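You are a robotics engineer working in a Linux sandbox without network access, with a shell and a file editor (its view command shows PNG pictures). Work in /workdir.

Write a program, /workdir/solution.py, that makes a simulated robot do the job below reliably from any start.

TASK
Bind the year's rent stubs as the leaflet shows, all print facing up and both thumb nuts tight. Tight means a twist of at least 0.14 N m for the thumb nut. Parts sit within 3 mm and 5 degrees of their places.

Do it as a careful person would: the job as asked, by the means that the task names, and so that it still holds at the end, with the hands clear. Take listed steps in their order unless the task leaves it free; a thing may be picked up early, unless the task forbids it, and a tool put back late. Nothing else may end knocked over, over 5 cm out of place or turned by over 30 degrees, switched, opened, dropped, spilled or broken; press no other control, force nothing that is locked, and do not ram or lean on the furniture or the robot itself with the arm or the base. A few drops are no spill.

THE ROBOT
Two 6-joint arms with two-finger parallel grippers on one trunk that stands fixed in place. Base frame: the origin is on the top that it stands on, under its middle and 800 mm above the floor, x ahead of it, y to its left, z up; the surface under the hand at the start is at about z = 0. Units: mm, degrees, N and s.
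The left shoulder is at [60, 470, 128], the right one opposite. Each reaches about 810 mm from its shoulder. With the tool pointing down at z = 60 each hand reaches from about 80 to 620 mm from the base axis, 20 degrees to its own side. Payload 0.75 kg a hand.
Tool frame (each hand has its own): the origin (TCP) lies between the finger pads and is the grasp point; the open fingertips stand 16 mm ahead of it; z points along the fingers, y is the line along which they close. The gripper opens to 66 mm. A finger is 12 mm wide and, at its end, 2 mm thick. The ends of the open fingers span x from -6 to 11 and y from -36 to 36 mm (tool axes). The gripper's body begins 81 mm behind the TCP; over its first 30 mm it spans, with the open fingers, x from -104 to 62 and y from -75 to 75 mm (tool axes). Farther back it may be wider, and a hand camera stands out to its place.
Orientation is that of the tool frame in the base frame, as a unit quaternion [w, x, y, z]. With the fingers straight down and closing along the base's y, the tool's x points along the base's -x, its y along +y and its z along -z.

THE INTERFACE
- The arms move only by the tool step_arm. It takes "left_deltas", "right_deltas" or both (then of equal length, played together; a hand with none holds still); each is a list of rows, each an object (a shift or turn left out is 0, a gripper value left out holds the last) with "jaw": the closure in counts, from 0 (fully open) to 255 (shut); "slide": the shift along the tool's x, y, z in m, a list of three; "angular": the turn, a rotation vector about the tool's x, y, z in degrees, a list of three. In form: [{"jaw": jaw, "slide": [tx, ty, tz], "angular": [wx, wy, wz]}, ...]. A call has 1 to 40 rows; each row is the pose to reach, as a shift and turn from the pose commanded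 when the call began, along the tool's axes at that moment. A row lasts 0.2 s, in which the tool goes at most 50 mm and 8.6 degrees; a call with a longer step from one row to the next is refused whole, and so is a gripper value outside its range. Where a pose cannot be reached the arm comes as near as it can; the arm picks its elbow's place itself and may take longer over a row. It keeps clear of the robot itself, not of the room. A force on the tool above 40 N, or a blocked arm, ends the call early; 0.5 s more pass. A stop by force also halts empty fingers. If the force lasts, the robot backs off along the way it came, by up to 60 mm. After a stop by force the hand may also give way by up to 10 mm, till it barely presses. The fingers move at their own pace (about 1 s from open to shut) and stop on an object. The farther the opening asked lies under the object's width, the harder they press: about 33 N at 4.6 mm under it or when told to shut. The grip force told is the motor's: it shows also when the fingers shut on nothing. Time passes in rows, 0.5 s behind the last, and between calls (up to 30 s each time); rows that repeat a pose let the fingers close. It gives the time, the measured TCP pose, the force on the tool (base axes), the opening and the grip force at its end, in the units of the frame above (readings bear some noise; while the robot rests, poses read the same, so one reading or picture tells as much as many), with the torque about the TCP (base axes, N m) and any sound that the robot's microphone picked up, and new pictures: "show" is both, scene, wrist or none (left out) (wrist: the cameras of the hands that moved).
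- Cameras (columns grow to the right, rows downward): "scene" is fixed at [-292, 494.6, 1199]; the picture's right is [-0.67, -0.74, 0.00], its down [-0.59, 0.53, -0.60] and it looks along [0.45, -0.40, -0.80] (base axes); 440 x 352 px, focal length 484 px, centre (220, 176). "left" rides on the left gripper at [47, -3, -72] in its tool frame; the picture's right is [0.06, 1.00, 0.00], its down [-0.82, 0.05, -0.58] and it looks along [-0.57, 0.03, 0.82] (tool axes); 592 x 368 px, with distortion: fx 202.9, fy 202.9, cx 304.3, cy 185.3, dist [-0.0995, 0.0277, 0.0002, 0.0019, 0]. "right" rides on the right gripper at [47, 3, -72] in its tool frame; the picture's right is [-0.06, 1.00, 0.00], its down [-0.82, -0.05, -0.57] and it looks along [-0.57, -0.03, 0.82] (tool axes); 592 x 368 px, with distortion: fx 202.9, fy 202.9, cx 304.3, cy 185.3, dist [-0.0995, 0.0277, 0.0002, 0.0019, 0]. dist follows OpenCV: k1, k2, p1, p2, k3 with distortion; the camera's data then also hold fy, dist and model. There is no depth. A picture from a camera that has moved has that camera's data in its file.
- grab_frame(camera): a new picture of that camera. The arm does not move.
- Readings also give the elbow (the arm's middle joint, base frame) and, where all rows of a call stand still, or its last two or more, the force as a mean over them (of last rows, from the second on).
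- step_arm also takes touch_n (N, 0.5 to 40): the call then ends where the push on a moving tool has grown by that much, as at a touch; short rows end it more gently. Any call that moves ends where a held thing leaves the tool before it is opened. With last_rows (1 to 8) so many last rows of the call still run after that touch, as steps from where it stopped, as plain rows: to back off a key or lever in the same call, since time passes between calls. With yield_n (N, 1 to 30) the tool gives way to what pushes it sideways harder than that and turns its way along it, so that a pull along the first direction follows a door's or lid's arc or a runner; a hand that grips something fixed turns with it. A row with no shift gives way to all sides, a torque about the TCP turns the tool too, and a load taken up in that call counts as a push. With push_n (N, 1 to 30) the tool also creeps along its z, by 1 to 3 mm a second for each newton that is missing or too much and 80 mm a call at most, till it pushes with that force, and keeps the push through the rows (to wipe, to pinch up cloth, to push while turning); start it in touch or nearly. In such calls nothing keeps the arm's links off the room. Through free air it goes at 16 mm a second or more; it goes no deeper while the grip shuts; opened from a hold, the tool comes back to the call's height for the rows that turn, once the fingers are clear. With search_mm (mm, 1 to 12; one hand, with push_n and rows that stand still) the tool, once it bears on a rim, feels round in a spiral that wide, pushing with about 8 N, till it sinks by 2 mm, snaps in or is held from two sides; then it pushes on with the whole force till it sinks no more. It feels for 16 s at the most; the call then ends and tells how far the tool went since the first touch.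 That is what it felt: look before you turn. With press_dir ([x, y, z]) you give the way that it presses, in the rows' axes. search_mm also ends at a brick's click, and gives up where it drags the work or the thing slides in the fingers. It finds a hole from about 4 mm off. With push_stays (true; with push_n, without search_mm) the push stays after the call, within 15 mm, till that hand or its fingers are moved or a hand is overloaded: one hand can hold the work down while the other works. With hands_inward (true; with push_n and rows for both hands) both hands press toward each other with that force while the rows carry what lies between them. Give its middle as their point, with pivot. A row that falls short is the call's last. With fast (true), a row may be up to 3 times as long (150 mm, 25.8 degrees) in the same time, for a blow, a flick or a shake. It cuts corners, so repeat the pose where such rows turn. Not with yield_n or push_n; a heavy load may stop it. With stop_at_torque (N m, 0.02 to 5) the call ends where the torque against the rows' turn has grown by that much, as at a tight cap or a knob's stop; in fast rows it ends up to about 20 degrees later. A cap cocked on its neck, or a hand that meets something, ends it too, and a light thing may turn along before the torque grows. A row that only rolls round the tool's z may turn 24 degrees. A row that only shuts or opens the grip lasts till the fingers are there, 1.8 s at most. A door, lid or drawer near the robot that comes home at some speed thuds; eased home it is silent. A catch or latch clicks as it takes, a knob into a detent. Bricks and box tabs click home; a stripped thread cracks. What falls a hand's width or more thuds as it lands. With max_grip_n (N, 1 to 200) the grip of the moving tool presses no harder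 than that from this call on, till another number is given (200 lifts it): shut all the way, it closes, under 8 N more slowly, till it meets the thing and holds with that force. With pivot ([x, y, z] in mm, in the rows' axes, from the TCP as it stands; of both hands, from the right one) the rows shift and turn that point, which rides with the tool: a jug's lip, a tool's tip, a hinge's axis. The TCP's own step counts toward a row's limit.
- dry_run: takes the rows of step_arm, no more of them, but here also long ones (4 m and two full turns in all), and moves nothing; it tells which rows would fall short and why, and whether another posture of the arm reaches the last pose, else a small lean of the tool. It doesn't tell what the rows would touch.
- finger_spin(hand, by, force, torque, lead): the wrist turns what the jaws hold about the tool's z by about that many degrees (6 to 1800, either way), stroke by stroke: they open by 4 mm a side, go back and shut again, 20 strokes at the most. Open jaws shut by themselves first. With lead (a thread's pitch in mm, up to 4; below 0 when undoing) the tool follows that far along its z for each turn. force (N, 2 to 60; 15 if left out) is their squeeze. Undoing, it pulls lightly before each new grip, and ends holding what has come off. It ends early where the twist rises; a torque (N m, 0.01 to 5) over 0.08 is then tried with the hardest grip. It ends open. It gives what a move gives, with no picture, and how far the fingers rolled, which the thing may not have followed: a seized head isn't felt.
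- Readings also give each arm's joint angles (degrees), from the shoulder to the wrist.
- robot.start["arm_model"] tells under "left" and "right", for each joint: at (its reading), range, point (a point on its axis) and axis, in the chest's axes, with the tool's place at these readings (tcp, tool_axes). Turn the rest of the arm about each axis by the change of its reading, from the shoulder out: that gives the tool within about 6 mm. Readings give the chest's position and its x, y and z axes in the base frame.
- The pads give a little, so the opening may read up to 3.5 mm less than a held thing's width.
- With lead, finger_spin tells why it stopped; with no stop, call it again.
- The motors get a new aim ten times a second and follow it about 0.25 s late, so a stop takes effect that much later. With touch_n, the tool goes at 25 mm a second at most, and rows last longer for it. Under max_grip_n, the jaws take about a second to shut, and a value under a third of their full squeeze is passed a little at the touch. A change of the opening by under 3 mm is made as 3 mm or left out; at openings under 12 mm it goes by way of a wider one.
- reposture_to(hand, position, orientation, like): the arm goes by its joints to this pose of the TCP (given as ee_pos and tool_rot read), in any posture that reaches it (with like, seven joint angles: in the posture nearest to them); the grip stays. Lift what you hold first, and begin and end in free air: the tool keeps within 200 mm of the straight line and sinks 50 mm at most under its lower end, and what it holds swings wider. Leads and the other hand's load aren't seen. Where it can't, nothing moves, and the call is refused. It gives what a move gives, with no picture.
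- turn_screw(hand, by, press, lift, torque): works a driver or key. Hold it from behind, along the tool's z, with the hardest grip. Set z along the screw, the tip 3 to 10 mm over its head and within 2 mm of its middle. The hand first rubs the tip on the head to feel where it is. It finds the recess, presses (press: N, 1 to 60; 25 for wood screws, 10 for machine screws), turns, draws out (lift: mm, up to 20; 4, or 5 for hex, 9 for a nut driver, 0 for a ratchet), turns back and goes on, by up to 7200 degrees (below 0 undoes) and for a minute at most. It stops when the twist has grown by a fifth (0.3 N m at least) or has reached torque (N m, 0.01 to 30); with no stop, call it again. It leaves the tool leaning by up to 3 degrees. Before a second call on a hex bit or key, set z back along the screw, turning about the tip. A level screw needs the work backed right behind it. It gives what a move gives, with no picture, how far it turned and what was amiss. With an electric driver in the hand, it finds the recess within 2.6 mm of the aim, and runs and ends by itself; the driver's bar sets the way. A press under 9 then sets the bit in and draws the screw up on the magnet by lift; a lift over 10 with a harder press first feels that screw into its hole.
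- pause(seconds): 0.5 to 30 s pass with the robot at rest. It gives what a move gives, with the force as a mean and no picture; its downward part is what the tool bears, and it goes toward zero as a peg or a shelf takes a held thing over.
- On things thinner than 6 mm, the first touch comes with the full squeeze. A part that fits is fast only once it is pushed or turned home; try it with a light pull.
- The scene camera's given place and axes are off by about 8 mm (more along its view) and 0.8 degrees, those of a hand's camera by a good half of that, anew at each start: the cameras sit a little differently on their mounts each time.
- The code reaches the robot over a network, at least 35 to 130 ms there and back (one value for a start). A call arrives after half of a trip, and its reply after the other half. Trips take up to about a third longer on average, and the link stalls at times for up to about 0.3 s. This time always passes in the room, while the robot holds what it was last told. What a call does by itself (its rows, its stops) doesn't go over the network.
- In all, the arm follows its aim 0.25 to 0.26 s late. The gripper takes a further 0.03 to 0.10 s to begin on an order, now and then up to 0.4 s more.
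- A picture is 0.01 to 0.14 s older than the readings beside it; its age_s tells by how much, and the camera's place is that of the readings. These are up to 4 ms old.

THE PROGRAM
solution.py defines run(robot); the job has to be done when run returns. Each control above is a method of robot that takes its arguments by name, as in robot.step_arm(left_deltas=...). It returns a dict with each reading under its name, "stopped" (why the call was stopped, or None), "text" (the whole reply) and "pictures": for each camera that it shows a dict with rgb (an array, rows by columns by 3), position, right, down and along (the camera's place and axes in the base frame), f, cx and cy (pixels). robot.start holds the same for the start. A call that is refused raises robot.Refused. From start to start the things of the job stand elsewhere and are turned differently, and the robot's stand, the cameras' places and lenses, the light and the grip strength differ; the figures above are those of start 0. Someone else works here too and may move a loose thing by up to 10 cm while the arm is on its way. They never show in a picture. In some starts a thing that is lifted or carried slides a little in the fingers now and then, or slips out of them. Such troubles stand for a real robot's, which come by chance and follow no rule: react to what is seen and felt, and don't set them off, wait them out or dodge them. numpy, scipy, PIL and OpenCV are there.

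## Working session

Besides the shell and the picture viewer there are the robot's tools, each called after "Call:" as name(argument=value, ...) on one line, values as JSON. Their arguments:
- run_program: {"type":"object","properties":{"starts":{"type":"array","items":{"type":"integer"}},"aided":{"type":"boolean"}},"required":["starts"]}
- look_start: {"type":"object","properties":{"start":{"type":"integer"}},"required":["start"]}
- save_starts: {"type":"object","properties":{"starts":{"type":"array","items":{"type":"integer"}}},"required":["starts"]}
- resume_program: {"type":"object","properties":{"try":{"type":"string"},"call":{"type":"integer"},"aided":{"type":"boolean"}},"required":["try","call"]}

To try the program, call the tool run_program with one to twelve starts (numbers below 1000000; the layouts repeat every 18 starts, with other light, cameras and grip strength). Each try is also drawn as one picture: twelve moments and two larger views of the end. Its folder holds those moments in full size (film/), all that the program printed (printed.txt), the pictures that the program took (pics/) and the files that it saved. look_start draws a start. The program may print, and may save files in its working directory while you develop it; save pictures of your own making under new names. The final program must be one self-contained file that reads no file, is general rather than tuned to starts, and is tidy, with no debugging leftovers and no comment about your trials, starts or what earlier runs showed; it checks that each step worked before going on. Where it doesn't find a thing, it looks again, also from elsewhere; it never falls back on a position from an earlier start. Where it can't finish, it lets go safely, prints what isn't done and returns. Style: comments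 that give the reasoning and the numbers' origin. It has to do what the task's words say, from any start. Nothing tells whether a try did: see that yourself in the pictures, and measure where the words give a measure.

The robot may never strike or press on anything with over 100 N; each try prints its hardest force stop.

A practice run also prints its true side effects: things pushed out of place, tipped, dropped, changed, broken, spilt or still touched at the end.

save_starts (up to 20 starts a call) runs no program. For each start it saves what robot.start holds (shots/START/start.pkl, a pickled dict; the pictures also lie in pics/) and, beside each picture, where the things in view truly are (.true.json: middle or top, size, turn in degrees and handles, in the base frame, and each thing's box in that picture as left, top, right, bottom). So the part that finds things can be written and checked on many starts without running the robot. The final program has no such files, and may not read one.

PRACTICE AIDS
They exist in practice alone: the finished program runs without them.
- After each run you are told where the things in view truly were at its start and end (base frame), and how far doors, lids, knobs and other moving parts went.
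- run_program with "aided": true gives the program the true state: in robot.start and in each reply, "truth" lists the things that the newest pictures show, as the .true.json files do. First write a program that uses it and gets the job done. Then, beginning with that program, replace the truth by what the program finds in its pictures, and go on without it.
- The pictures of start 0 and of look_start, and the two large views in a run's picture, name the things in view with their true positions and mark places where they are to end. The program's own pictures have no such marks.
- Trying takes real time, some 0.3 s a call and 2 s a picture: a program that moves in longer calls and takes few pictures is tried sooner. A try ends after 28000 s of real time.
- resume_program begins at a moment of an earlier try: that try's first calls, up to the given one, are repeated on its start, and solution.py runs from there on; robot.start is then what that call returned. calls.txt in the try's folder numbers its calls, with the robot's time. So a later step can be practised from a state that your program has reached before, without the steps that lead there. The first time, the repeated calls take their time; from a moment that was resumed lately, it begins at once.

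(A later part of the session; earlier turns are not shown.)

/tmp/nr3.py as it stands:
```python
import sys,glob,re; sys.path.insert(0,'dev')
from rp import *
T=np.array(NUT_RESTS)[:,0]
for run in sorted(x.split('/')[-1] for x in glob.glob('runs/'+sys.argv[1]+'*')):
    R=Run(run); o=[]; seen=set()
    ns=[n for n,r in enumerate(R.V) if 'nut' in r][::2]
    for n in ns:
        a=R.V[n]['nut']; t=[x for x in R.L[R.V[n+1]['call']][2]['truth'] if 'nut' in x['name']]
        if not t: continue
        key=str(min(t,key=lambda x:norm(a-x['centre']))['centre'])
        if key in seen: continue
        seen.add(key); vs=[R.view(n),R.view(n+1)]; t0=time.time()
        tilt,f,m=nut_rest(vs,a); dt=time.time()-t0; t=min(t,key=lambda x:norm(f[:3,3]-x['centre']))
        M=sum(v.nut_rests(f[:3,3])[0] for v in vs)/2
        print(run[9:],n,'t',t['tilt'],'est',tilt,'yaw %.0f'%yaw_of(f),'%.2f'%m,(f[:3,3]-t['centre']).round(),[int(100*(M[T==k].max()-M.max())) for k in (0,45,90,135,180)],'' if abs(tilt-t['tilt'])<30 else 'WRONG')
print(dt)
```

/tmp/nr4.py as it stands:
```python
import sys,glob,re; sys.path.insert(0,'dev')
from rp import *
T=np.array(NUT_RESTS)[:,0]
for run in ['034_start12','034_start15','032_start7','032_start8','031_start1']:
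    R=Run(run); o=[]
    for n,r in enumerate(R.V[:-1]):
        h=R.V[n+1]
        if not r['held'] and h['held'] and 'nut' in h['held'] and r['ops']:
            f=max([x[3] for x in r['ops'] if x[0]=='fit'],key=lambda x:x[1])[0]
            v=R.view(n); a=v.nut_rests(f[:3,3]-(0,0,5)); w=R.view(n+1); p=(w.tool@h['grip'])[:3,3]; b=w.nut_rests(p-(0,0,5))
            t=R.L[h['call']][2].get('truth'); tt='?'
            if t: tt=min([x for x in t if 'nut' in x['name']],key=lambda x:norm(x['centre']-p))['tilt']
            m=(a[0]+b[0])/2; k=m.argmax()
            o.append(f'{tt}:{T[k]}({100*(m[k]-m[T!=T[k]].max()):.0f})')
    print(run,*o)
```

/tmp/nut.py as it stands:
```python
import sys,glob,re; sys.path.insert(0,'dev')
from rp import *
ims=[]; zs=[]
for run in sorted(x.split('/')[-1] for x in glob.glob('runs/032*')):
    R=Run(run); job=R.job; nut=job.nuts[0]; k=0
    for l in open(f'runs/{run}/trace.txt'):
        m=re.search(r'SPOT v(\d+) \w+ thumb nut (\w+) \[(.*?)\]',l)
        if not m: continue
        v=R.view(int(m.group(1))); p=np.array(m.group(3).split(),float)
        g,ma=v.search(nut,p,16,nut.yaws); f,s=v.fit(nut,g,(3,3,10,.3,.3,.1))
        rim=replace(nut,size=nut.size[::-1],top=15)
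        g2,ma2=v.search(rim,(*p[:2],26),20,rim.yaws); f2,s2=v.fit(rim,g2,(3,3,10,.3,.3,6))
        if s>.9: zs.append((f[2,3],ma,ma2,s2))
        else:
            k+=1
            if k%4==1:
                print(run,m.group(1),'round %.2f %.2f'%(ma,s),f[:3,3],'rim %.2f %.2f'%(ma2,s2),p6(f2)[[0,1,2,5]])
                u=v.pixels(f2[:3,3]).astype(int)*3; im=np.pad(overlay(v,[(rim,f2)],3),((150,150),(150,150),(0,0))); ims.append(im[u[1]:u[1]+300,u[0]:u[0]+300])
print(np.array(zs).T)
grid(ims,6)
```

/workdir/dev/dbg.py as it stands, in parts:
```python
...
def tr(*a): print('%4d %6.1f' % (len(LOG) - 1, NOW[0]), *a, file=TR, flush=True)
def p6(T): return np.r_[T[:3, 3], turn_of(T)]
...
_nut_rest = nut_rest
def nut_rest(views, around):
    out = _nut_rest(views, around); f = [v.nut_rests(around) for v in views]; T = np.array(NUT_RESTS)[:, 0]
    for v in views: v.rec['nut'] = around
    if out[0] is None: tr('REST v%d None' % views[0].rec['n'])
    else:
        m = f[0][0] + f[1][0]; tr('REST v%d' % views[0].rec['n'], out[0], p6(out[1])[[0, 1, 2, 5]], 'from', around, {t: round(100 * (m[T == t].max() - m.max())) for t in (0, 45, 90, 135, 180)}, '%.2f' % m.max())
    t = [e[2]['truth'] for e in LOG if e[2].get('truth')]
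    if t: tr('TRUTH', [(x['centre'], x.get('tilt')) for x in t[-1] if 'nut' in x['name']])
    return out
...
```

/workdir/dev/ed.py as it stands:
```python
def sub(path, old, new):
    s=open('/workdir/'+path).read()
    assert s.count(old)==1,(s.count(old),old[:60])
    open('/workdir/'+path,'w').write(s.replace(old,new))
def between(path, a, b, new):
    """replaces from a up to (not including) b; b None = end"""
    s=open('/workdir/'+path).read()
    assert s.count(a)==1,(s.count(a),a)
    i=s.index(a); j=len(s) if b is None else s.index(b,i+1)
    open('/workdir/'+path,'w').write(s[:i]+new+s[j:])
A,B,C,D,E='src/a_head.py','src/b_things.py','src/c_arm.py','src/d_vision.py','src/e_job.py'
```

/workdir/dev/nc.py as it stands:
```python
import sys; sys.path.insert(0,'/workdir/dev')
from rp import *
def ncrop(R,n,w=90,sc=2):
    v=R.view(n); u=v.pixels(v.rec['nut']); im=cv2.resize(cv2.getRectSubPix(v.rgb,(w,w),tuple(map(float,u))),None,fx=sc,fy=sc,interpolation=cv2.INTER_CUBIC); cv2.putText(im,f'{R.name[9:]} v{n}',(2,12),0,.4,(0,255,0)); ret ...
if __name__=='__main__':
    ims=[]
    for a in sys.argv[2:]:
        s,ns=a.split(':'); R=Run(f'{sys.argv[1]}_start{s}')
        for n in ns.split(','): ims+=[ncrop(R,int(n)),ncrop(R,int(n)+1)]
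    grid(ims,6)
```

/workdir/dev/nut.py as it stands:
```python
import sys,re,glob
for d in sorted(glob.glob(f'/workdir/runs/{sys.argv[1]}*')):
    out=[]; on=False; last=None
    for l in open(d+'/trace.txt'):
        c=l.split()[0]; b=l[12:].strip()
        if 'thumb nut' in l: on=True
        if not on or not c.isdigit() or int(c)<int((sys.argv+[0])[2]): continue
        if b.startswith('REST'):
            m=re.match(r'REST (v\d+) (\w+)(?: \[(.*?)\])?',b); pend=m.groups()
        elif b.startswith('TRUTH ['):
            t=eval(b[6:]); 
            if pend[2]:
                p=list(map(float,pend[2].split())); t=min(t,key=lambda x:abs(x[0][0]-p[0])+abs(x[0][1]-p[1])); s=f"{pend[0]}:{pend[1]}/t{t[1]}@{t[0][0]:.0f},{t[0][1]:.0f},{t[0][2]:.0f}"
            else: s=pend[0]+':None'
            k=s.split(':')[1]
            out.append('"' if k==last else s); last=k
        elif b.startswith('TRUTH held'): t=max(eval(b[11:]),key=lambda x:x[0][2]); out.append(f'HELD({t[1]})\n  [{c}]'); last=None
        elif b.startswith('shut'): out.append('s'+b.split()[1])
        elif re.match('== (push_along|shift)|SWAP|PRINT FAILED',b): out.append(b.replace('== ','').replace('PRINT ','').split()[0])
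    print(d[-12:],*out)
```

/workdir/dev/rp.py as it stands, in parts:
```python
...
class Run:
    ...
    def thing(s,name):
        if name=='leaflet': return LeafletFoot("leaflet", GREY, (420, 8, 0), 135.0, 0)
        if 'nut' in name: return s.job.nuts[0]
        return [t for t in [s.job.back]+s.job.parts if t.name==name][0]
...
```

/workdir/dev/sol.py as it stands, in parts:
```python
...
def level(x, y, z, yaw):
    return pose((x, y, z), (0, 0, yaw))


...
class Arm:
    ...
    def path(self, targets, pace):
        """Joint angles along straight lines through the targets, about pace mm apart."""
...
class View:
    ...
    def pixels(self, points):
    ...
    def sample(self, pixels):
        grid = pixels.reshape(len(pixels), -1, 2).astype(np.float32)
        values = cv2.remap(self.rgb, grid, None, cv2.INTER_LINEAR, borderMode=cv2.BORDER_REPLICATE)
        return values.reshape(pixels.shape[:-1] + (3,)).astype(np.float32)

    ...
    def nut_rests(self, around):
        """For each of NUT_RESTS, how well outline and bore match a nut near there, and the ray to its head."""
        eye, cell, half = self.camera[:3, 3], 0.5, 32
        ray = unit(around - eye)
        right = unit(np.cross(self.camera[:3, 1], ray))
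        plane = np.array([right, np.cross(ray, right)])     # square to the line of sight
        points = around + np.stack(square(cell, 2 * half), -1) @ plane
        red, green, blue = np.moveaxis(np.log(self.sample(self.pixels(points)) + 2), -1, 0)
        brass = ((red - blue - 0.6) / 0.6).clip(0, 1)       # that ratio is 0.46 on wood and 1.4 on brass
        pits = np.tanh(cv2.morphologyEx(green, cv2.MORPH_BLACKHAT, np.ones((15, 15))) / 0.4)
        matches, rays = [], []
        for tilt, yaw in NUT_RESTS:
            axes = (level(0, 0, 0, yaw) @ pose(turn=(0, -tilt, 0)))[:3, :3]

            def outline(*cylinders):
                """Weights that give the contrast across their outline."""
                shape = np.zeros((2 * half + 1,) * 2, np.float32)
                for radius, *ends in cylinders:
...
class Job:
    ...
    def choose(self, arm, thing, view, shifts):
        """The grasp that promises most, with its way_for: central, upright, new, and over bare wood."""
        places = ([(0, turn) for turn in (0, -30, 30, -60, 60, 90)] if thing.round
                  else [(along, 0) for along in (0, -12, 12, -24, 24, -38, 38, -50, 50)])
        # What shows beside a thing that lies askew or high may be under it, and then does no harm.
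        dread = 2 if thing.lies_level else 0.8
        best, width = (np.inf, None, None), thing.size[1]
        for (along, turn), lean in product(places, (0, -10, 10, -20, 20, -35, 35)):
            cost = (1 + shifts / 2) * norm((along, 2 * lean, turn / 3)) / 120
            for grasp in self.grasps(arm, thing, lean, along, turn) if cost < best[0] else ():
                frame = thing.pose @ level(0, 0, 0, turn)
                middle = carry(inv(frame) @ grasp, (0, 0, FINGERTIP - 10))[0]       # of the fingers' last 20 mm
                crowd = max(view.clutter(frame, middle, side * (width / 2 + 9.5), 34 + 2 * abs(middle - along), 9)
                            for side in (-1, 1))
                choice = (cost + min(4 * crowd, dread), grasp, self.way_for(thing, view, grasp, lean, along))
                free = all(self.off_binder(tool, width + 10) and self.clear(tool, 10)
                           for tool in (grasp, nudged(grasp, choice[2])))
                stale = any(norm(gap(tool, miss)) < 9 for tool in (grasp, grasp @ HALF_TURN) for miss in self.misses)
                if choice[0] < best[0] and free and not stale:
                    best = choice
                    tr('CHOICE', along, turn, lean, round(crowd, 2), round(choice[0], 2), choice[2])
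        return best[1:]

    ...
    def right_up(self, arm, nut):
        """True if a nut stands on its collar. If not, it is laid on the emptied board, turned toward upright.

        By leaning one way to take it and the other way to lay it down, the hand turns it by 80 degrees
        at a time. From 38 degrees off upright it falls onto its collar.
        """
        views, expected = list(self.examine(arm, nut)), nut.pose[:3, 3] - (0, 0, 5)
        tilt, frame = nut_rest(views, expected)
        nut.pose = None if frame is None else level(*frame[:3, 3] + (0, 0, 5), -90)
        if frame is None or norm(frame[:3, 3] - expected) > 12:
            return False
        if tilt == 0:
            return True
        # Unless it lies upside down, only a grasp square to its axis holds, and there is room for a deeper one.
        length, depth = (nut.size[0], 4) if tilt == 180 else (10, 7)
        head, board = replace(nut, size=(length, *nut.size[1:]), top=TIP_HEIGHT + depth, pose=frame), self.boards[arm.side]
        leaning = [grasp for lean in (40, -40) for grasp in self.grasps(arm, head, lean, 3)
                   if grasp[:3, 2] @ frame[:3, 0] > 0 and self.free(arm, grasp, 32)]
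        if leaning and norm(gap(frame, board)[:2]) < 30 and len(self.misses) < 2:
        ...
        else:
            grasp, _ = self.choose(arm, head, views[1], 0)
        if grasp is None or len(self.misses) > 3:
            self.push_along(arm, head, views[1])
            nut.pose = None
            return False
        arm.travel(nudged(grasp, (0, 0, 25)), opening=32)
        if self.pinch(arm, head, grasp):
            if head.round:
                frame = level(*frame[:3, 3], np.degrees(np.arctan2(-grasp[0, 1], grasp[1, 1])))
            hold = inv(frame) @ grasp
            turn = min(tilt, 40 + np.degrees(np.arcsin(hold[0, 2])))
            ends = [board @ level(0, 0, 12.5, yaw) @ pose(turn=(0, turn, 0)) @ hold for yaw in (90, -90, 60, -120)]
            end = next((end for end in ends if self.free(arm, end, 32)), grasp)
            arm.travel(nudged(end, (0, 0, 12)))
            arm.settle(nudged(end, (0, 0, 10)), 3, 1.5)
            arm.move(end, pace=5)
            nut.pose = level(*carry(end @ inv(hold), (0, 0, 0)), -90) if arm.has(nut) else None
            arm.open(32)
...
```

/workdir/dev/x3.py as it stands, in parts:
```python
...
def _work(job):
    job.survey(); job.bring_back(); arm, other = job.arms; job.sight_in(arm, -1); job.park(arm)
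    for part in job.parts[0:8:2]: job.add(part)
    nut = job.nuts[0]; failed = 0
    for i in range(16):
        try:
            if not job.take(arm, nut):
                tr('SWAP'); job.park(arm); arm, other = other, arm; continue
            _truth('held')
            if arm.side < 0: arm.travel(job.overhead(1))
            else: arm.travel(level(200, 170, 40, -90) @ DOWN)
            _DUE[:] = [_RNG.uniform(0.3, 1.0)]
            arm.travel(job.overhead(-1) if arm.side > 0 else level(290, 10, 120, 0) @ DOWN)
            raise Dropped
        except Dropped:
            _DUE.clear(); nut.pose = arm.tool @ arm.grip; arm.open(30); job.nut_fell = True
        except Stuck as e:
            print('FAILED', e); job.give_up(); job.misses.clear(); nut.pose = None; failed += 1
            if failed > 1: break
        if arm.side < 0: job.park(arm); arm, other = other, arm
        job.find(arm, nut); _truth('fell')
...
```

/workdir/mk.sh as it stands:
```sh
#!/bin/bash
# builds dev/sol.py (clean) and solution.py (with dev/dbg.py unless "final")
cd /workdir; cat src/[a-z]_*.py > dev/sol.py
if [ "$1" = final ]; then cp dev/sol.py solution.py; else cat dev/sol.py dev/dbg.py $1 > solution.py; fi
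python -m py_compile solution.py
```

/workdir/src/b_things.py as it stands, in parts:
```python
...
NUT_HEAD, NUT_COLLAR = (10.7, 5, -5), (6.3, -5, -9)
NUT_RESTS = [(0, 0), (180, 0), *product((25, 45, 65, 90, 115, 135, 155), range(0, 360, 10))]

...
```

View /tmp/m.png

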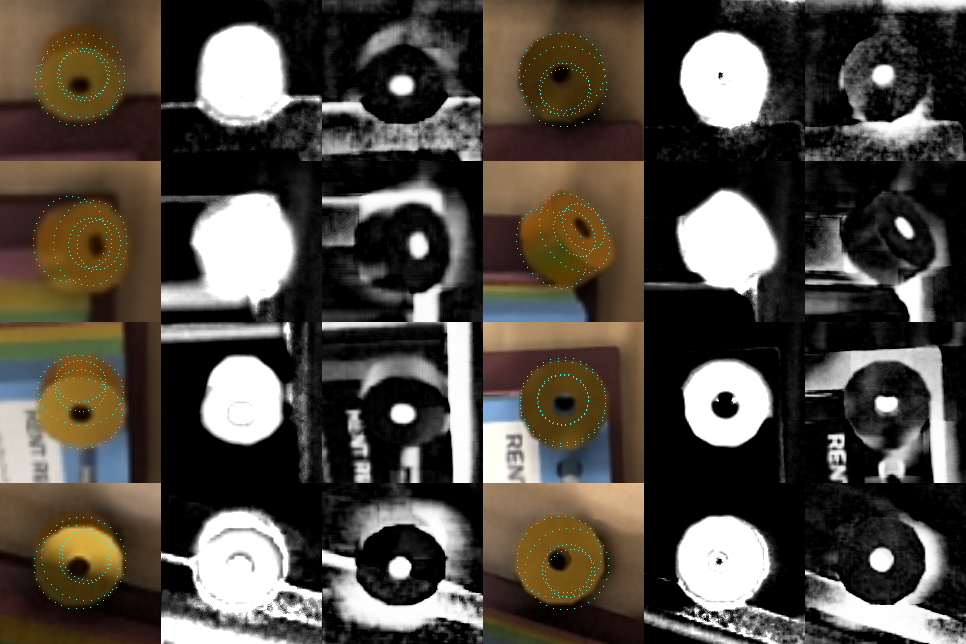

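```bash
cd /workdir && python - <<'E'
import sys; sys.path.insert(0,'dev')
from ed import *
sub(D,'''        red, green, blue = np.moveaxis(np.log(self.sample(self.pixels(points)) + 2), -1, 0)
        brass = ((red - blue - 0.6) / 0.6).clip(0, 1)       # that ratio is 0.46 on wood and 1.4 on brass
''','''        _, green, blue = np.moveaxis(np.log(self.sample(self.pixels(points)) + 2), -1, 0)
        brass = ((green - blue - 0.4) / 0.6).clip(0, 1)     # 0 on wood, 1 on brass
''')
sub(E,'''        tilt, frame = nut_rest(views, expected)
        nut.pose = None if frame is None else level(*frame[:3, 3] + (0, 0, 5), -90)
        if frame is None or norm(frame[:3, 3] - expected) > 12:
''','''        tilt, frame, match = nut_rest(views, expected)
        nut.pose = level(*frame[:3, 3] + (0, 0, 5), -90) if match > 0.35 else None
        if nut.pose is None or norm(frame[:3, 3] - expected) > 14:
''')
between('dev/dbg.py','def nut_rest(views, around):',"    t = [e[2]['truth']",'''def nut_rest(views, around):
    out = _nut_rest(views, around)
    for v in views: v.rec['nut'] = around
    tr('REST v%d' % views[0].rec['n'], out[0], p6(out[1])[[0, 1, 2, 5]], 'from', around, '%.2f' % out[2])
''')
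sub('dev/x3.py',"level(200, 170, 40, -90)","level(240, 260, 40, -90)")
sub('dev/x3.py',"range(16)","range(24)")
E
./mk.sh && python /tmp/nr3.py 035 | awk '{print $1,$2,$4,$6,$9}' | tr '\n' '|'; python /tmp/nr4.py; ./mk.sh dev/x3.py
```

```text
12 50 0 0 0.84|12 55 90 90 0.61|12 57 112 115 0.41|12 64 8 25 0.78|12 67 0 0 0.87|12 72 0 0 0.74|12 75 0 0 0.86|12 80 0 0 0.84|12 85 153 155 0.71|12 89 151 155 0.68|12 91 151 155 0.68|12 93 90 90 0.56|15 49 0 0 0.87|15 54 0 0 0.83|15 59 0 0 0.74|15 68 0 0 0.71|17 51 0 0 0.83|17 56 0 0 0.67|17 61 0 0 0.80|17 66 0 0 0.85|17 72 0 0 0.88|17 77 0 0 0.80|17 192 60 135 0.60|4 51 0 0 0.80|4 56 0 0 0.76|4 61 0 0 0.73|1.545593500137329    |034_start12 0:0(11) 0:180(1) 0:0(9) 0:0(11) 180:180(3) 180:180(5) 179:180(2) ?:180(4) ?:180(3) ?:180(5) ?:180(3) ?:180(4) ?:0(0)
034_start15 0:0(12) 0:0(13) 5:0(12) 0:0(12) 180:180(8) 180:180(9) 180:180(7) 180:180(5) 180:180(6) 180:180(5) 45:45(3) 40:155(0) 135:115(7) 180:180(7)
032_start7 0:0(12) 0:0(1) 0:0(11) 0:0(8) 0:0(1) 45:45(11) 90:90(13)
032_start8 0:0(6) 0:0(9) 0:0(8) 0:0(8)
031_start1 ?:155(1) ?:155(1)
```

Call:
run_program(starts=[12,15,17,1], aided=true)

```text
start 12: the program ran to its end; ended at 1693 s after 902 calls; force stops 0; side effects: none; picture: runs/036_start12/film.png
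truly, at the start (base frame, mm): binder back middle [296.0, -22.0, 37.0], turned -96.0 degrees; stub block middle [345.0, 306.0, 14.0], turned -83.0 degrees; divider middle [417.0, -321.0, 16.0], turned -79.0 degrees; stub block middle [278.0, 161.0, 14.0], turned -83.0 degrees; divider middle [309.0, -204.0, 16.0], turned -79.0 degrees; stub block middle [361.0, 171.0, 14.0], turned -83.0 degrees; divider middle [390.0, -187.0, 16.0], turned -79.0 degrees; stub block middle [262.0, 297.0, 14.0], turned -83.0 degrees; divider middle [336.0, -337.0, 16.0], turned -79.0 degrees; binder cover middle [227.0, -216.0, 17.0], turned -79.0 degrees; clamp bar middle [180.0, 287.0, 17.0], turned -83.0 degrees; thumb nut middle [192.0, 187.0, 15.0], turned -83.0 degrees; thumb nut middle [216.0, 136.0, 15.0], turned -79.0 degrees; stub board middle [271.0, 227.0, 8.0], turned -83.0 degrees; binder leaflet middle [617.0, 33.0, 268.0], turned -81.0 degrees; divider board middle [322.0, -268.0, 8.0], turned -79.0 degrees
truly, at the end (base frame, mm): 
truly, parts that move: punch lever turns from 0 (shut) to 60 (open) degrees: -0 at the start, -0 to -0 on the way, -0 at the end; postage label printer print button slides from 0 (shut) to 2 (open) mm: -0 at the start, -0 to -0 on the way, -0 at the end; punch waste drawer slides from 0 (shut) to 120 (open) mm: 0 at the start, 0 to 0 on the way, 0 at the end
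The stubs are bound and both thumb nuts are tight.
cpu 105

start 15: the program ran to its end; ended at 2791 s after 1213 calls; force stops 0; side effects: none; picture: runs/036_start15/film.png
truly, at the start (base frame, mm): binder back middle [263.0, -6.0, 37.0], turned -79.0 degrees; stub block middle [316.0, 325.0, 14.0], turned -80.0 degrees; divider middle [404.0, -312.0, 16.0], turned -84.0 degrees; stub block middle [257.0, 177.0, 14.0], turned -80.0 degrees; divider middle [308.0, -185.0, 16.0], turned -84.0 degrees; stub block middle [339.0, 191.0, 14.0], turned -80.0 degrees; divider middle [391.0, -177.0, 16.0], turned -84.0 degrees; stub block middle [234.0, 311.0, 14.0], turned -80.0 degrees; divider middle [322.0, -321.0, 16.0], turned -84.0 degrees; binder cover middle [225.0, -189.0, 17.0], turned -84.0 degrees; clamp bar middle [152.0, 297.0, 17.0], turned -80.0 degrees; thumb nut middle [169.0, 198.0, 15.0], turned -80.0 degrees; thumb nut middle [178.0, 144.0, 15.0], turned -80.0 degrees; divider board middle [315.0, -251.0, 8.0], turned -84.0 degrees; binder leaflet middle [581.0, 52.0, 268.0], turned -85.0 degrees; stub board middle [246.0, 242.0, 8.0], turned -80.0 degrees
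truly, at the end (base frame, mm): binder back middle [202.0, -12.0, 37.0], turned -82.0 degrees; stub block middle [202.0, -13.0, 12.0], turned -81.0 degrees; divider middle [404.0, -312.0, 16.0], turned -84.0 degrees; stub block middle [202.0, -13.0, 23.0], turned -82.0 degrees; divider middle [308.0, -185.0, 16.0], turned -84.0 degrees; stub block middle [202.0, -12.0, 34.0], turned -82.0 degrees; divider middle [391.0, -177.0, 16.0], turned -84.0 degrees; stub block middle [202.0, -12.0, 45.0], turned -82.0 degrees; divider middle [322.0, -321.0, 16.0], turned -84.0 degrees; binder cover middle [225.0, -189.0, 17.0], turned -84.0 degrees; clamp bar middle [153.0, 302.0, 17.0], turned -80.0 degrees; thumb nut middle [298.0, 252.0, 15.0], turned 60.0 degrees; thumb nut middle [257.0, 252.0, 15.0], turned 157.0 degrees; stub board middle [247.0, 248.0, 8.0], turned -80.0 degrees; divider board middle [315.0, -251.0, 8.0], turned -84.0 degrees; receipt pad middle [331.0, -568.0, 3.0], turned -77.0 degrees
truly, parts that move: postage label printer print button slides from 0 (shut) to 2 (open) mm: -0 at the start, -0 to -0 on the way, -0 at the end; punch waste drawer slides from 0 (shut) to 120 (open) mm: 0 at the start, 0 to 0 on the way, 0 at the end
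FAILED the right thumb nut couldn't be picked up
FAILED the right thumb nut couldn't be picked up
The stubs are bound and both thumb nuts are tight.
cpu 149

start 17: the program ran to its end; ended at 1975 s after 1169 calls; force stops 0; side effects: none; picture: runs/036_start17/film.png
truly, at the start (base frame, mm): binder back middle [279.0, 20.0, 37.0], turned -160.0 degrees; stub block middle [362.0, 331.0, 14.0], turned -88.0 degrees; divider middle [399.0, -296.0, 16.0], turned -82.0 degrees; stub block middle [285.0, 191.0, 14.0], turned -88.0 degrees; divider middle [298.0, -173.0, 16.0], turned -82.0 degrees; stub block middle [368.0, 195.0, 14.0], turned -88.0 degrees; divider middle [380.0, -162.0, 16.0], turned -82.0 degrees; stub block middle [280.0, 327.0, 14.0], turned -88.0 degrees; divider middle [317.0, -308.0, 16.0], turned -82.0 degrees; binder cover middle [215.0, -181.0, 17.0], turned -82.0 degrees; clamp bar middle [197.0, 324.0, 17.0], turned -88.0 degrees; thumb nut middle [226.0, 226.0, 15.0], turned 172.0 degrees; thumb nut middle [225.0, 163.0, 15.0], turned -99.0 degrees; stub board middle [283.0, 257.0, 8.0], turned -88.0 degrees; divider board middle [307.0, -238.0, 8.0], turned -82.0 degrees; binder leaflet middle [583.0, 18.0, 268.0], turned -87.0 degrees
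truly, at the end (base frame, mm): binder back middle [203.0, 2.0, 37.0], turned -83.0 degrees; stub block middle [203.0, 2.0, 12.0], turned -83.0 degrees; divider middle [399.0, -296.0, 16.0], turned -82.0 degrees; stub block middle [203.0, 1.0, 23.0], turned -83.0 degrees; divider middle [298.0, -173.0, 16.0], turned -82.0 degrees; stub block middle [203.0, 2.0, 34.0], turned -83.0 degrees; divider middle [380.0, -162.0, 16.0], turned -82.0 degrees; stub block middle [202.0, 2.0, 45.0], turned -83.0 degrees; divider middle [317.0, -308.0, 16.0], turned -82.0 degrees; binder cover middle [215.0, -181.0, 17.0], turned -82.0 degrees; clamp bar middle [201.0, 335.0, 17.0], turned -84.0 degrees; thumb nut middle [428.0, -72.0, 10.0], turned -22.0 degrees; thumb nut middle [224.0, 87.0, 11.0], turned 123.0 degrees; stub board middle [291.0, 275.0, 8.0], turned -84.0 degrees; divider board middle [307.0, -238.0, 8.0], turned -82.0 degrees; receipt pad middle [265.0, -557.0, 3.0], turned -85.0 degrees
truly, parts that move: postage label printer print button slides from 0 (shut) to 2 (open) mm: -0 at the start, -0 to -0 on the way, -0 at the end; punch waste drawer slides from 0 (shut) to 120 (open) mm: 0 at the start, 0 to 0 on the way, 0 at the end; top left bench drawer slides from 0 (shut) to 450 (open) mm: 0 at the start, 0 to 0 on the way, 0 at the end
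FAILED the right thumb nut couldn't be picked up
FAILED the right thumb nut couldn't be picked up
The stubs are bound and both thumb nuts are tight.
cpu 155

start 1: the program ran to its end; ended at 1448 s after 827 calls; force stops 0; side effects: none; picture: runs/036_start1/film.png
truly, at the start (base frame, mm): binder back middle [304.0, -2.0, 37.0], turned 0.0 degrees; stub block middle [390.0, 352.0, 14.0], turned -87.0 degrees; divider middle [433.0, -292.0, 16.0], turned -85.0 degrees; stub block middle [313.0, 212.0, 14.0], turned -87.0 degrees; divider middle [339.0, -163.0, 16.0], turned -85.0 degrees; stub block middle [396.0, 216.0, 14.0], turned -87.0 degrees; divider middle [422.0, -156.0, 16.0], turned -85.0 degrees; stub block middle [300.0, 388.0, 14.0], turned -111.0 degrees; divider middle [350.0, -298.0, 16.0], turned -85.0 degrees; binder cover middle [256.0, -165.0, 17.0], turned -85.0 degrees; clamp bar middle [224.0, 345.0, 17.0], turned -87.0 degrees; thumb nut middle [229.0, 245.0, 15.0], turned -87.0 degrees; thumb nut middle [231.0, 190.0, 15.0], turned -87.0 degrees; stub board middle [310.0, 278.0, 8.0], turned -87.0 degrees; divider board middle [344.0, -228.0, 8.0], turned -85.0 degrees; binder leaflet middle [622.0, 68.0, 268.0], turned -90.0 degrees
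truly, at the end (base frame, mm): binder back middle [204.0, 19.0, 37.0], turned -87.0 degrees; stub block middle [204.0, 18.0, 12.0], turned -86.0 degrees; divider middle [433.0, -292.0, 16.0], turned -85.0 degrees; stub block middle [205.0, 19.0, 23.0], turned -86.0 degrees; divider middle [339.0, -163.0, 16.0], turned -85.0 degrees; stub block middle [205.0, 19.0, 34.0], turned -87.0 degrees; divider middle [422.0, -156.0, 16.0], turned -85.0 degrees; stub block middle [204.0, 19.0, 45.0], turned -86.0 degrees; divider middle [350.0, -298.0, 16.0], turned -85.0 degrees; binder cover middle [256.0, -165.0, 17.0], turned -85.0 degrees; clamp bar middle [223.0, 348.0, 17.0], turned -87.0 degrees; thumb nut middle [280.0, 132.0, 10.0], turned 163.0 degrees; thumb nut middle [209.0, 111.0, 10.0], turned 43.0 degrees; divider board middle [344.0, -228.0, 8.0], turned -85.0 degrees; receipt pad middle [294.0, -536.0, 3.0], turned -84.0 degrees; stub board middle [309.0, 282.0, 8.0], turned -87.0 degrees
truly, parts that move: postage label printer print button slides from 0 (shut) to 2 (open) mm: -0 at the start, -0 to -0 on the way, -0 at the end; top left bench drawer slides from 0 (shut) to 450 (open) mm: 0 at the start, 0 to 0 on the way, 0 at the end; punch waste drawer slides from 0 (shut) to 120 (open) mm: 0 at the start, 0 to 0 on the way, 0 at the end
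The stubs are bound and both thumb nuts are tight.
cpu 104
```

```bash
cd /workdir; python dev/nut.py 036 | grep -vE '^  \[[0-9]+\] v[0-9]+:0/t[0-9]@[-0-9,]+ s[0-9.]+ HELD\([0-9]\)$'
```

```text
s/036_start1 s20.9 HELD(0)
  [290] v82:180/t180@265,67,7 s19.8 v84:180/t180@321,289,15 v86:180/t180@321,290,15 s19.8 v89:90/t90@246,98,10 s14.4 " s16.6 " s14.8 " " push_along v100:180/t180@334,289,15 s19.8 v102:90/t90@319,292,18 s19.8 v104:0/t0@320,298,15 s19.4 HELD(0)
  [452] v114:45/t49@241,131,10 s19.4 v116:0/t0@319,296,15 s19.4 HELD(0)
  [613] v151:90/t90@249,131,10 s19.8 v153:0/t0@321,296,15 s19.4 HELD(0)
  [784] v193:90/t90@290,74,10 s19.4 v195:0/t0@320,304,15 s19.4 HELD(0)
  [820]
/036_start12 s19.7 HELD(0)
  [186] v58:90/t90@230,178,18 s19.7 v60:0/t0@283,245,15 s19.7 HELD(0)
  [262] v75:180/t180@312,47,7 " s20.9 v79:180/t180@282,226,15 s21.1 v81:90/t90@278,234,18 s19.7 v83:0/t0@282,238,15 s19.7 HELD(0)
  [411] v109:180/t180@214,283,15 s19.7 v111:180/t180@281,229,15 s19.7 v113:90/t90@283,234,18 s19.7 v115:0/t0@282,238,15 s19.7 HELD(1)
  [489] v125:180/t90@252,13,10 " s20.4 v129:180/t180@283,228,15 s20.4 v131:90/t90@283,233,18 s19.7 v133:0/t0@282,238,15 s19.7 HELD(1)
  [555] v138:90/t90@330,21,10 s19.7 v140:0/t0@282,244,15 s19.7 HELD(1)
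  [630] v155:0/t0@254,28,7 shift s19.7 v158:0/t0@254,58,7 s19.7 HELD(1)
  [667] v163:90/t90@227,153,18 s19.7 v165:0/t0@284,246,15 " s19.7 HELD(0)
  [724] v178:180/t90@256,3,10 s19.7 v180:180/t180@283,231,15 s19.7 v182:90/t90@283,232,18 s19.7 v184:0/t0@282,238,15 s19.7 HELD(0)
  [805] v194:90/t90@241,260,18 s19.7 v196:0/t0@282,245,15 s19.7 HELD(1)
  [861] v206:90/t90@256,3,10 s19.7 v208:0/t0@283,241,15 s19.7 HELD(0)
  [895]
/036_start15 s20.6 HELD(0)
  [377] v108:180/t180@227,182,15 s19.7 v110:180/t180@258,245,15 s19.7 v112:180/t180@258,251,15 s19.7 v114:180/t180@257,251,15 s19.7 v116:180/t180@258,251,15 s19.7 v118:180/t180@258,252,15 s19.7 v120:180/t180@258,251,15 s19.7 v123:180/t180@235,123,15 s19.7 v125:180/t180@261,249,15 s19.7 v127:135/t131@252,250,20 s19.7 v129:0/t0@259,252,15 s19.7 HELD(0)
  [542] v134:90/t90@280,80,10 s19.7 v136:0/t0@257,262,15 s20.9 HELD(0)
  [634] v156:180/t180@265,12,7 s21.2 v158:180/t180@259,244,15 s21.2 v160:180/t180@258,251,15 s20.6 v162:180/t180@256,250,15 s19.7 v164:180/t180@257,251,15 s19.7 v166:180/t180@258,248,15 s19.7 v168:180/t180@257,251,15 s19.7 v170:180/t180@258,252,15 s19.7 v172:180/t180@256,251,15 s19.7 v174:180/t180@256,252,15 s19.7 v176:180/t180@257,251,15 s19.7 v178:180/t180@258,251,15 s19.7 v180:180/t180@257,251,15 s19.7 " s19.7 " s19.7 " s19.7 v188:180/t180@257,248,15 s19.7 v190:180/t180@257,251,15 s19.7 v192:180/t180@258,251,15 s19.7 v194:180/t180@257,251,15 s19.7 FAILED v197:180/t180@257,249,15 s19.7 v199:180/t180@257,252,15 s19.7 v201:180/t180@257,251,15 s19.7 v203:180/t180@258,251,15 s19.7 v205:180/t180@257,251,15 s19.7 v207:180/t180@258,251,15 s19.7 v209:180/t180@257,252,15 s19.7 v211:180/t180@257,250,15 s19.7 v213:180/t180@256,251,15 s19.7 v215:180/t180@257,251,15 s19.7 " s19.7 v219:180/t180@258,252,15 s19.7 v221:180/t180@257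,249,15 s19.7 v223:180/t180@257,251,15 s19.7 v225:180/t180@258,252,15 s19.7 v228:180/t180@276,248,15 s20.9 v230:180/t180@257,250,15 s20.9 v232:180/t180@257,251,15 s20.6 v234:180/t180@256,252,15 s19.7 v236:180/t180@258,251,15 s19.7 FAILED
/036_start17 s20.6 HELD(0)
  [286] v79:180/t180@261,79,7 s21.0 v83:45/t45@275,66,9 s19.6 v85:0/t0@294,265,15 s19.6 HELD(0)
  [363] v95:90/t90@241,244,18 s19.6 v97:0/t0@296,275,15 " s19.6 HELD(0)
  [442] v115:90/t90@228,110,10 s19.6 v117:0/t0@297,267,15 s19.6 HELD(0)
  [478] v123:155/t149@234,81,11 s13.6 v125:135/t142@232,76,12 s15.0 " " s14.7 " push_along v134:0/t0@235,106,7 s19.6 HELD(0)
  [554] v140:180/t180@247,51,7 s21.0 v142:180/t180@297,255,15 s19.9 v144:90/t90@293,259,18 s19.6 v146:0/t0@293,266,15 s19.6 HELD(0)
  [678] v167:90/t90@231,91,10 s19.6 v170:25/t156@224,87,11 s15.0 v172:155/t156@224,87,11 s15.0 " s16.1 " s15.4 " push_along v181:25/t156@224,87,11 s15.0 v183:155/t156@224,87,11 s15.0 " s16.4 " s15.0 " push_along v192:25/t156@224,87,11 s15.0 v194:155/t156@224,87,11 s15.4 " s15.7 " s15.0 " push_along v203:25/t156@224,87,11 s14.3 v205:155/t156@224,87,11 s15.0 " s14.7 " s15.4 FAILED v212:25/t156@224,87,11 s14.7 v214:155/t156@224,87,11 s14.3 " s14.7 " s15.0 " push_along v223:25/t156@224,87,11 s14.3 v225:155/t156@224,87,11 s15.0 " s15.4 " s15.4 " push_along v234:25/t156@224,87,11 s15.0 v236:155/t156@224,87,11 s14.3 " s15.0 " s15.7 " push_along v245:25/t156@224,87,11 s14.7 v247:155/t156@224,87,11 s14.7 " s15.0 " s15.0 " push_along FAILED
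```

```bash
cd /workdir && cat dev/t.sh; grep -n "REST v112\|REST v116" runs/036_start15/trace.txt | cut -c1-30; awk '/REST v112/,/REST v114/' runs/036_start15/trace.txt | cut -c1-190; awk '/REST v170/,/REST v181/' runs/036_start17/trace.txt | grep -v "TRUTH\|right_up" | cut -c1-170 | awk 'NR<24 || /push_along/,/find/' | head -40; python dev/nc.py 036 17:170,172,123 1:89 12:125,178
```

```text
#!/bin/bash
# t.sh RUN from to [grep -v pattern]: trace lines, compact
awk -v a=$2 -v b=$3 '$1>=a && $1<=b {$2=""; print}' /workdir/runs/$1/trace.txt | grep -Ev "${4:-ZZZ}" | sed -E 's/([0-9]\.[0-9])[0-9]+([] ])/\1\2/g; s/\. / /g; s/\[ /[/g; s/ \]/]/g; s/\.\]/]/g' | cut -c1-150
478: 415  734.9 REST v112 180 
501: 442  810.5 REST v116 180 
 415  734.9 REST v112 180 [259.82 253.24  12.19   0.  ] from [258.38 252.46  15.5 ] 0.80
 415  734.9 TRUTH [([258.0, 251.0, 15.0], 180), ([235.0, 122.0, 15.0], 180)]
 416  741.7    move l [253. 253.  47.] err [-1.22 -0.7  -1.22 -0.15  0.27  0.09] F [-1.2, -0.2, 2.8] w 32.2 
 418  743.6    move l [253. 253.  31.] err [-0.21  0.18 -0.79 -0.04  0.21 -0.04] F [-0.3, -1.4, 3.3] w 32.2 
 419  745.1    move l [253. 253.  22.] err [-0.21  0.14 -0.38 -0.01  0.14  0.49] F [1.7, -1.5, 2.9] w 32.2 
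 420  746.7    shut 19.7 17.4
 422  758.7    move l [258. 260.  43.] err [ 0.68  0.86 -0.23  0.16 -0.09 -0.09] F [0.4, 0.2, 2.8] w 19.7 
 423  759.6    move l [258. 260.  41.] err [ 1.09  0.61 -0.55  0.17 -0.09  0.29] F [1.6, 0.6, 2.9] w 19.7 
 424  761.0    move l [258. 260.  31.] err [-0.09 -0.27 -0.59 -0.06 -0.27 -0.24] F [1.4, -1.9, 2.7] w 19.7 
 425  762.1 == right_up ['left', 'right thumb nut']
 426  770.0    move l [258. 297.  70.] err [-1.11  0.73 -0.02  0.13 -0.    0.14] F [1.2, -0.3, 1.3] w 65.8 
 428  772.7    move l [258. 214.  70.] err [-0.68  0.23  0.08  0.06 -0.08  0.4 ] F [1.5, -0.6, 3.1] w 65.8 
 429  772.7 REST v114 180 [258.33 252.72  12.5    0.  ] from [258.38 252.46  15.5 ] 0.81
 711 1266.3 REST v170 25 [226.78  91.83  13.64 -70.  ] from [224.  96.  17.] 0.81
 711 1266.3 CHOICE 0 0 -20 0.38 1.13 [-10.26  28.19   0.  ]
 711 1266.3 CHOICE -12 0 0 0.09 0.48 [-0.  0.  0.]
 711 1266.3 CHOICE -12 0 -10 0.07 0.46 [-10.26  28.19   0.  ]
 711 1266.3 CHOICE -24 0 0 0.0 0.2 [-0.  0.  0.]
 712 1270.8    move l [219. 114.  48.] err [ 0.34  0.55  0.07 -0.12  0.07  0.26] F [-0.2, -1.4, 2.4] w 31.8 
 714 1272.6    move l [219. 114.  35.] err [ 1.09 -0.64  1.09  0.1   0.02  0.08] F [1.5, -0.2, 3.3] w 31.8 
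 715 1274.0    move l [219. 114.  30.] err [-0.28 -0.75 -0.59  0.07 -0.02 -0.1 ] F [0.8, -1.1, 3.5] w 31.8 
 716 1274.9    move l [219. 114.  27.] err [-0.95 -0.26 -0.34  0.01  0.12 -0.2 ] F [-0.8, 0.0, 3.3] w 31.8 
 717 1275.7    move l [219. 114.  25.] err [-0.59 -0.21  0.69 -0.    0.04 -0.13] F [0.6, -1.3, 5.2] w 31.8 
 718 1276.5    move l [219. 114.  23.] err [-0.5  -0.2   2.99 -0.02  0.03 -0.13] F [-0.3, -0.1, 10.9] w 31.8 
 719 1278.1    shut 15.0 1.3
 721 1282.6    move l [188. 114.  69.] err [ 0.06  0.02  0.03 -0.07 -0.04  0.14] F [1.6, -0.5, 3.4] w 65.8 
 723 1285.2    move l [260.  73.  69.] err [ 1.05  0.31  0.5  -0.21 -0.1  -0.08] F [0.7, -1.1, 2.6] w 65.8 
 724 1285.2 REST v172 155 [226.88  90.55  10.15 110.  ] from [226.78  91.83  13.64] 0.79
 724 1285.2 CHOICE 0 0 -20 0.44 1.13 [-10.26  28.19   0.  ]
 724 1285.2 CHOICE 12 0 0 0.16 0.75 [-0.  0.  0.]
 724 1285.2 CHOICE 24 0 -10 0.0 0.26 [-10.26  28.19   0.  ]
 725 1290.6    move l [218. 116.  44.] err [-1.35 -0.4  -0.28  0.02  0.14 -0.16] F [0.6, -0.4, 2.6] w 31.8 
 727 1292.4    move l [218. 116.  31.] err [-0.81  0.48  0.11  0.01 -0.13 -0.08] F [-0.2, -0.1, 1.6] w 31.8 
 728 1293.3    move l [218. 116.  27.] err [-0.96  0.78  0.71  0.01 -0.11 -0.05] F [-0.6, -0.1, 4.8] w 31.8 
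 729 1294.1    move l [218. 116.  24.] err [-0.66 -0.09  3.07 -0.01 -0.   -0.15] F [-3.7, 6.1, 5.9] w 31.8 
 730 1294.9    move l [218. 116.  22.] err [ 0.43 -1.62  5.37 -0.3  -0.14 -0.04] F [-1.3, 2.8, 10.5] w 31.5 
 731 1295.7    move l [218. 116.  25.] err [ 0.43 -1.63  2.   -0.29 -0.15 -0.01] F [-2.3, 4.0, 7.8] w 31.5 
 732 1297.3    shut 15.0 1.6
 734 1302.0    move l [188. 113.  65.] err [-0.32 -0.81  0.06  0.04 -0.2   0.04] F [0.6, -0.7, 3.1] w 65.8 
 736 1304.6    move l [260.  72.  65.] err [-0.66  0.78 -0.25  0.11  0.23 -0.09] F [0.5, -1.3, 3.5] w 65.8 
 737 1304.6 REST v174 155 [226.82  90.59  10.32 110.  ] from [226.88  90.55  10.15] 0.80
 737 1304.6 CHOICE 0 0 -20 0.43 1.13 [-10.26  28.19   0.  ]
 737 1304.6 CHOICE 12 0 0 0.17 0.79 [-0.  0.  0.]
 737 1304.6 CHOICE 24 0 -20 0.0 0.39 [-10.26  28.19   0.  ]
 737 1304.6 CHOICE 38 0 0 0.0 0.32 [-0.  0.  0.]
 738 1309.8    move l [214. 126.  44.] err [ 0.93  0.76  0.18  0.06 -0.02 -0.25] F [0.0, -0.9, 2.1] w 32.2 
 740 1311.7    move l [214. 126.  31.] err [ 0.74 -1.25 -0.44  0.03  0.01  0.2 ] F [1.4, -1.0, 2.6] w 32.2 
 741 1312.5    move l [214. 126.  27.] err [ 0.52 -0.73 -0.33 -0.01  0.03  0.27] F [0.6, -0.8, 2.8] w 32.2 
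 742 1313.3    move l [214. 126.  24.] err [ 0.59 -0.85  1.57 -0.07 -0.08  0.27] F [0.8, 0.7, 8.7] w 31.8 
 743 1314.2    move l [214. 126.  24.] err [ 0.59 -0.98  2.02 -0.08 -0.16  0.09] F [0.1, 1.5, 12.1] w 31.8 
 744 1315.6    shut 16.1 2.7
 746 1320.3    move l [188. 113.  65.] err [-0.16 -1.28  0.83 -0.01  0.    0.04] F [0.9, 0.0, 2.7] w 65.5 
 748 1322.9    move l [260.  72.  65.] err [ 0.35  0.71 -0.18 -0.14 -0.08 -0.02] F [0.1, -1.5, 2.3] w 65.5 
```

View /tmp/m.png

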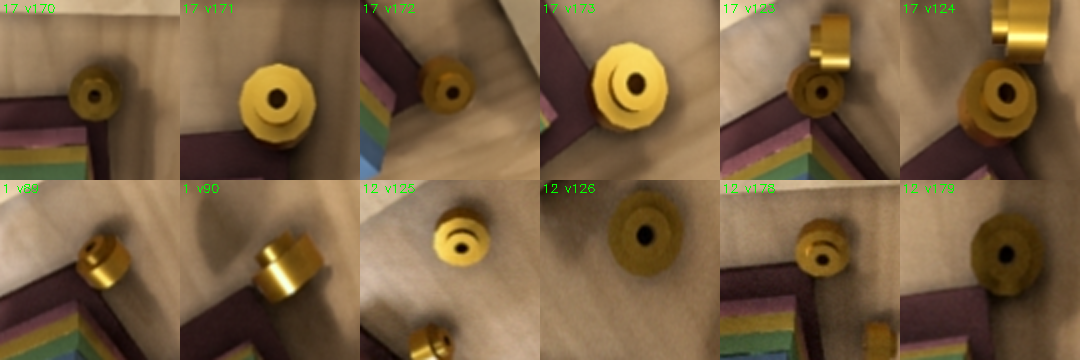

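```bash
cd /workdir && python - <<'E'
import sys; sys.path.insert(0,'dev')
from ed import *
sub(E,'''for along in (0, -12, 12, -24, 24, -38, 38, -50, 50)])''','''for along in (0, -12, 12, -24, 24, -38, 38, -50, 50) if abs(along) < thing.size[0] / 2])''')
sub(E,'''            if head.round:
                frame = level(*frame[:3, 3], np.degrees(np.arctan2(-grasp[0, 1], grasp[1, 1])))
''','''            if head.round:      # it may be turned any way, so let that be the way the fingers point
                x, y = grasp[:2, 2] + 0.01 * grasp[:2, 0]
                frame = level(*frame[:3, 3], np.degrees(np.arctan2(y, x)))
''')
sub(B,'(180, 0), *product','(180, 90), *product')
E
./mk.sh
```

```text
(no output)
```

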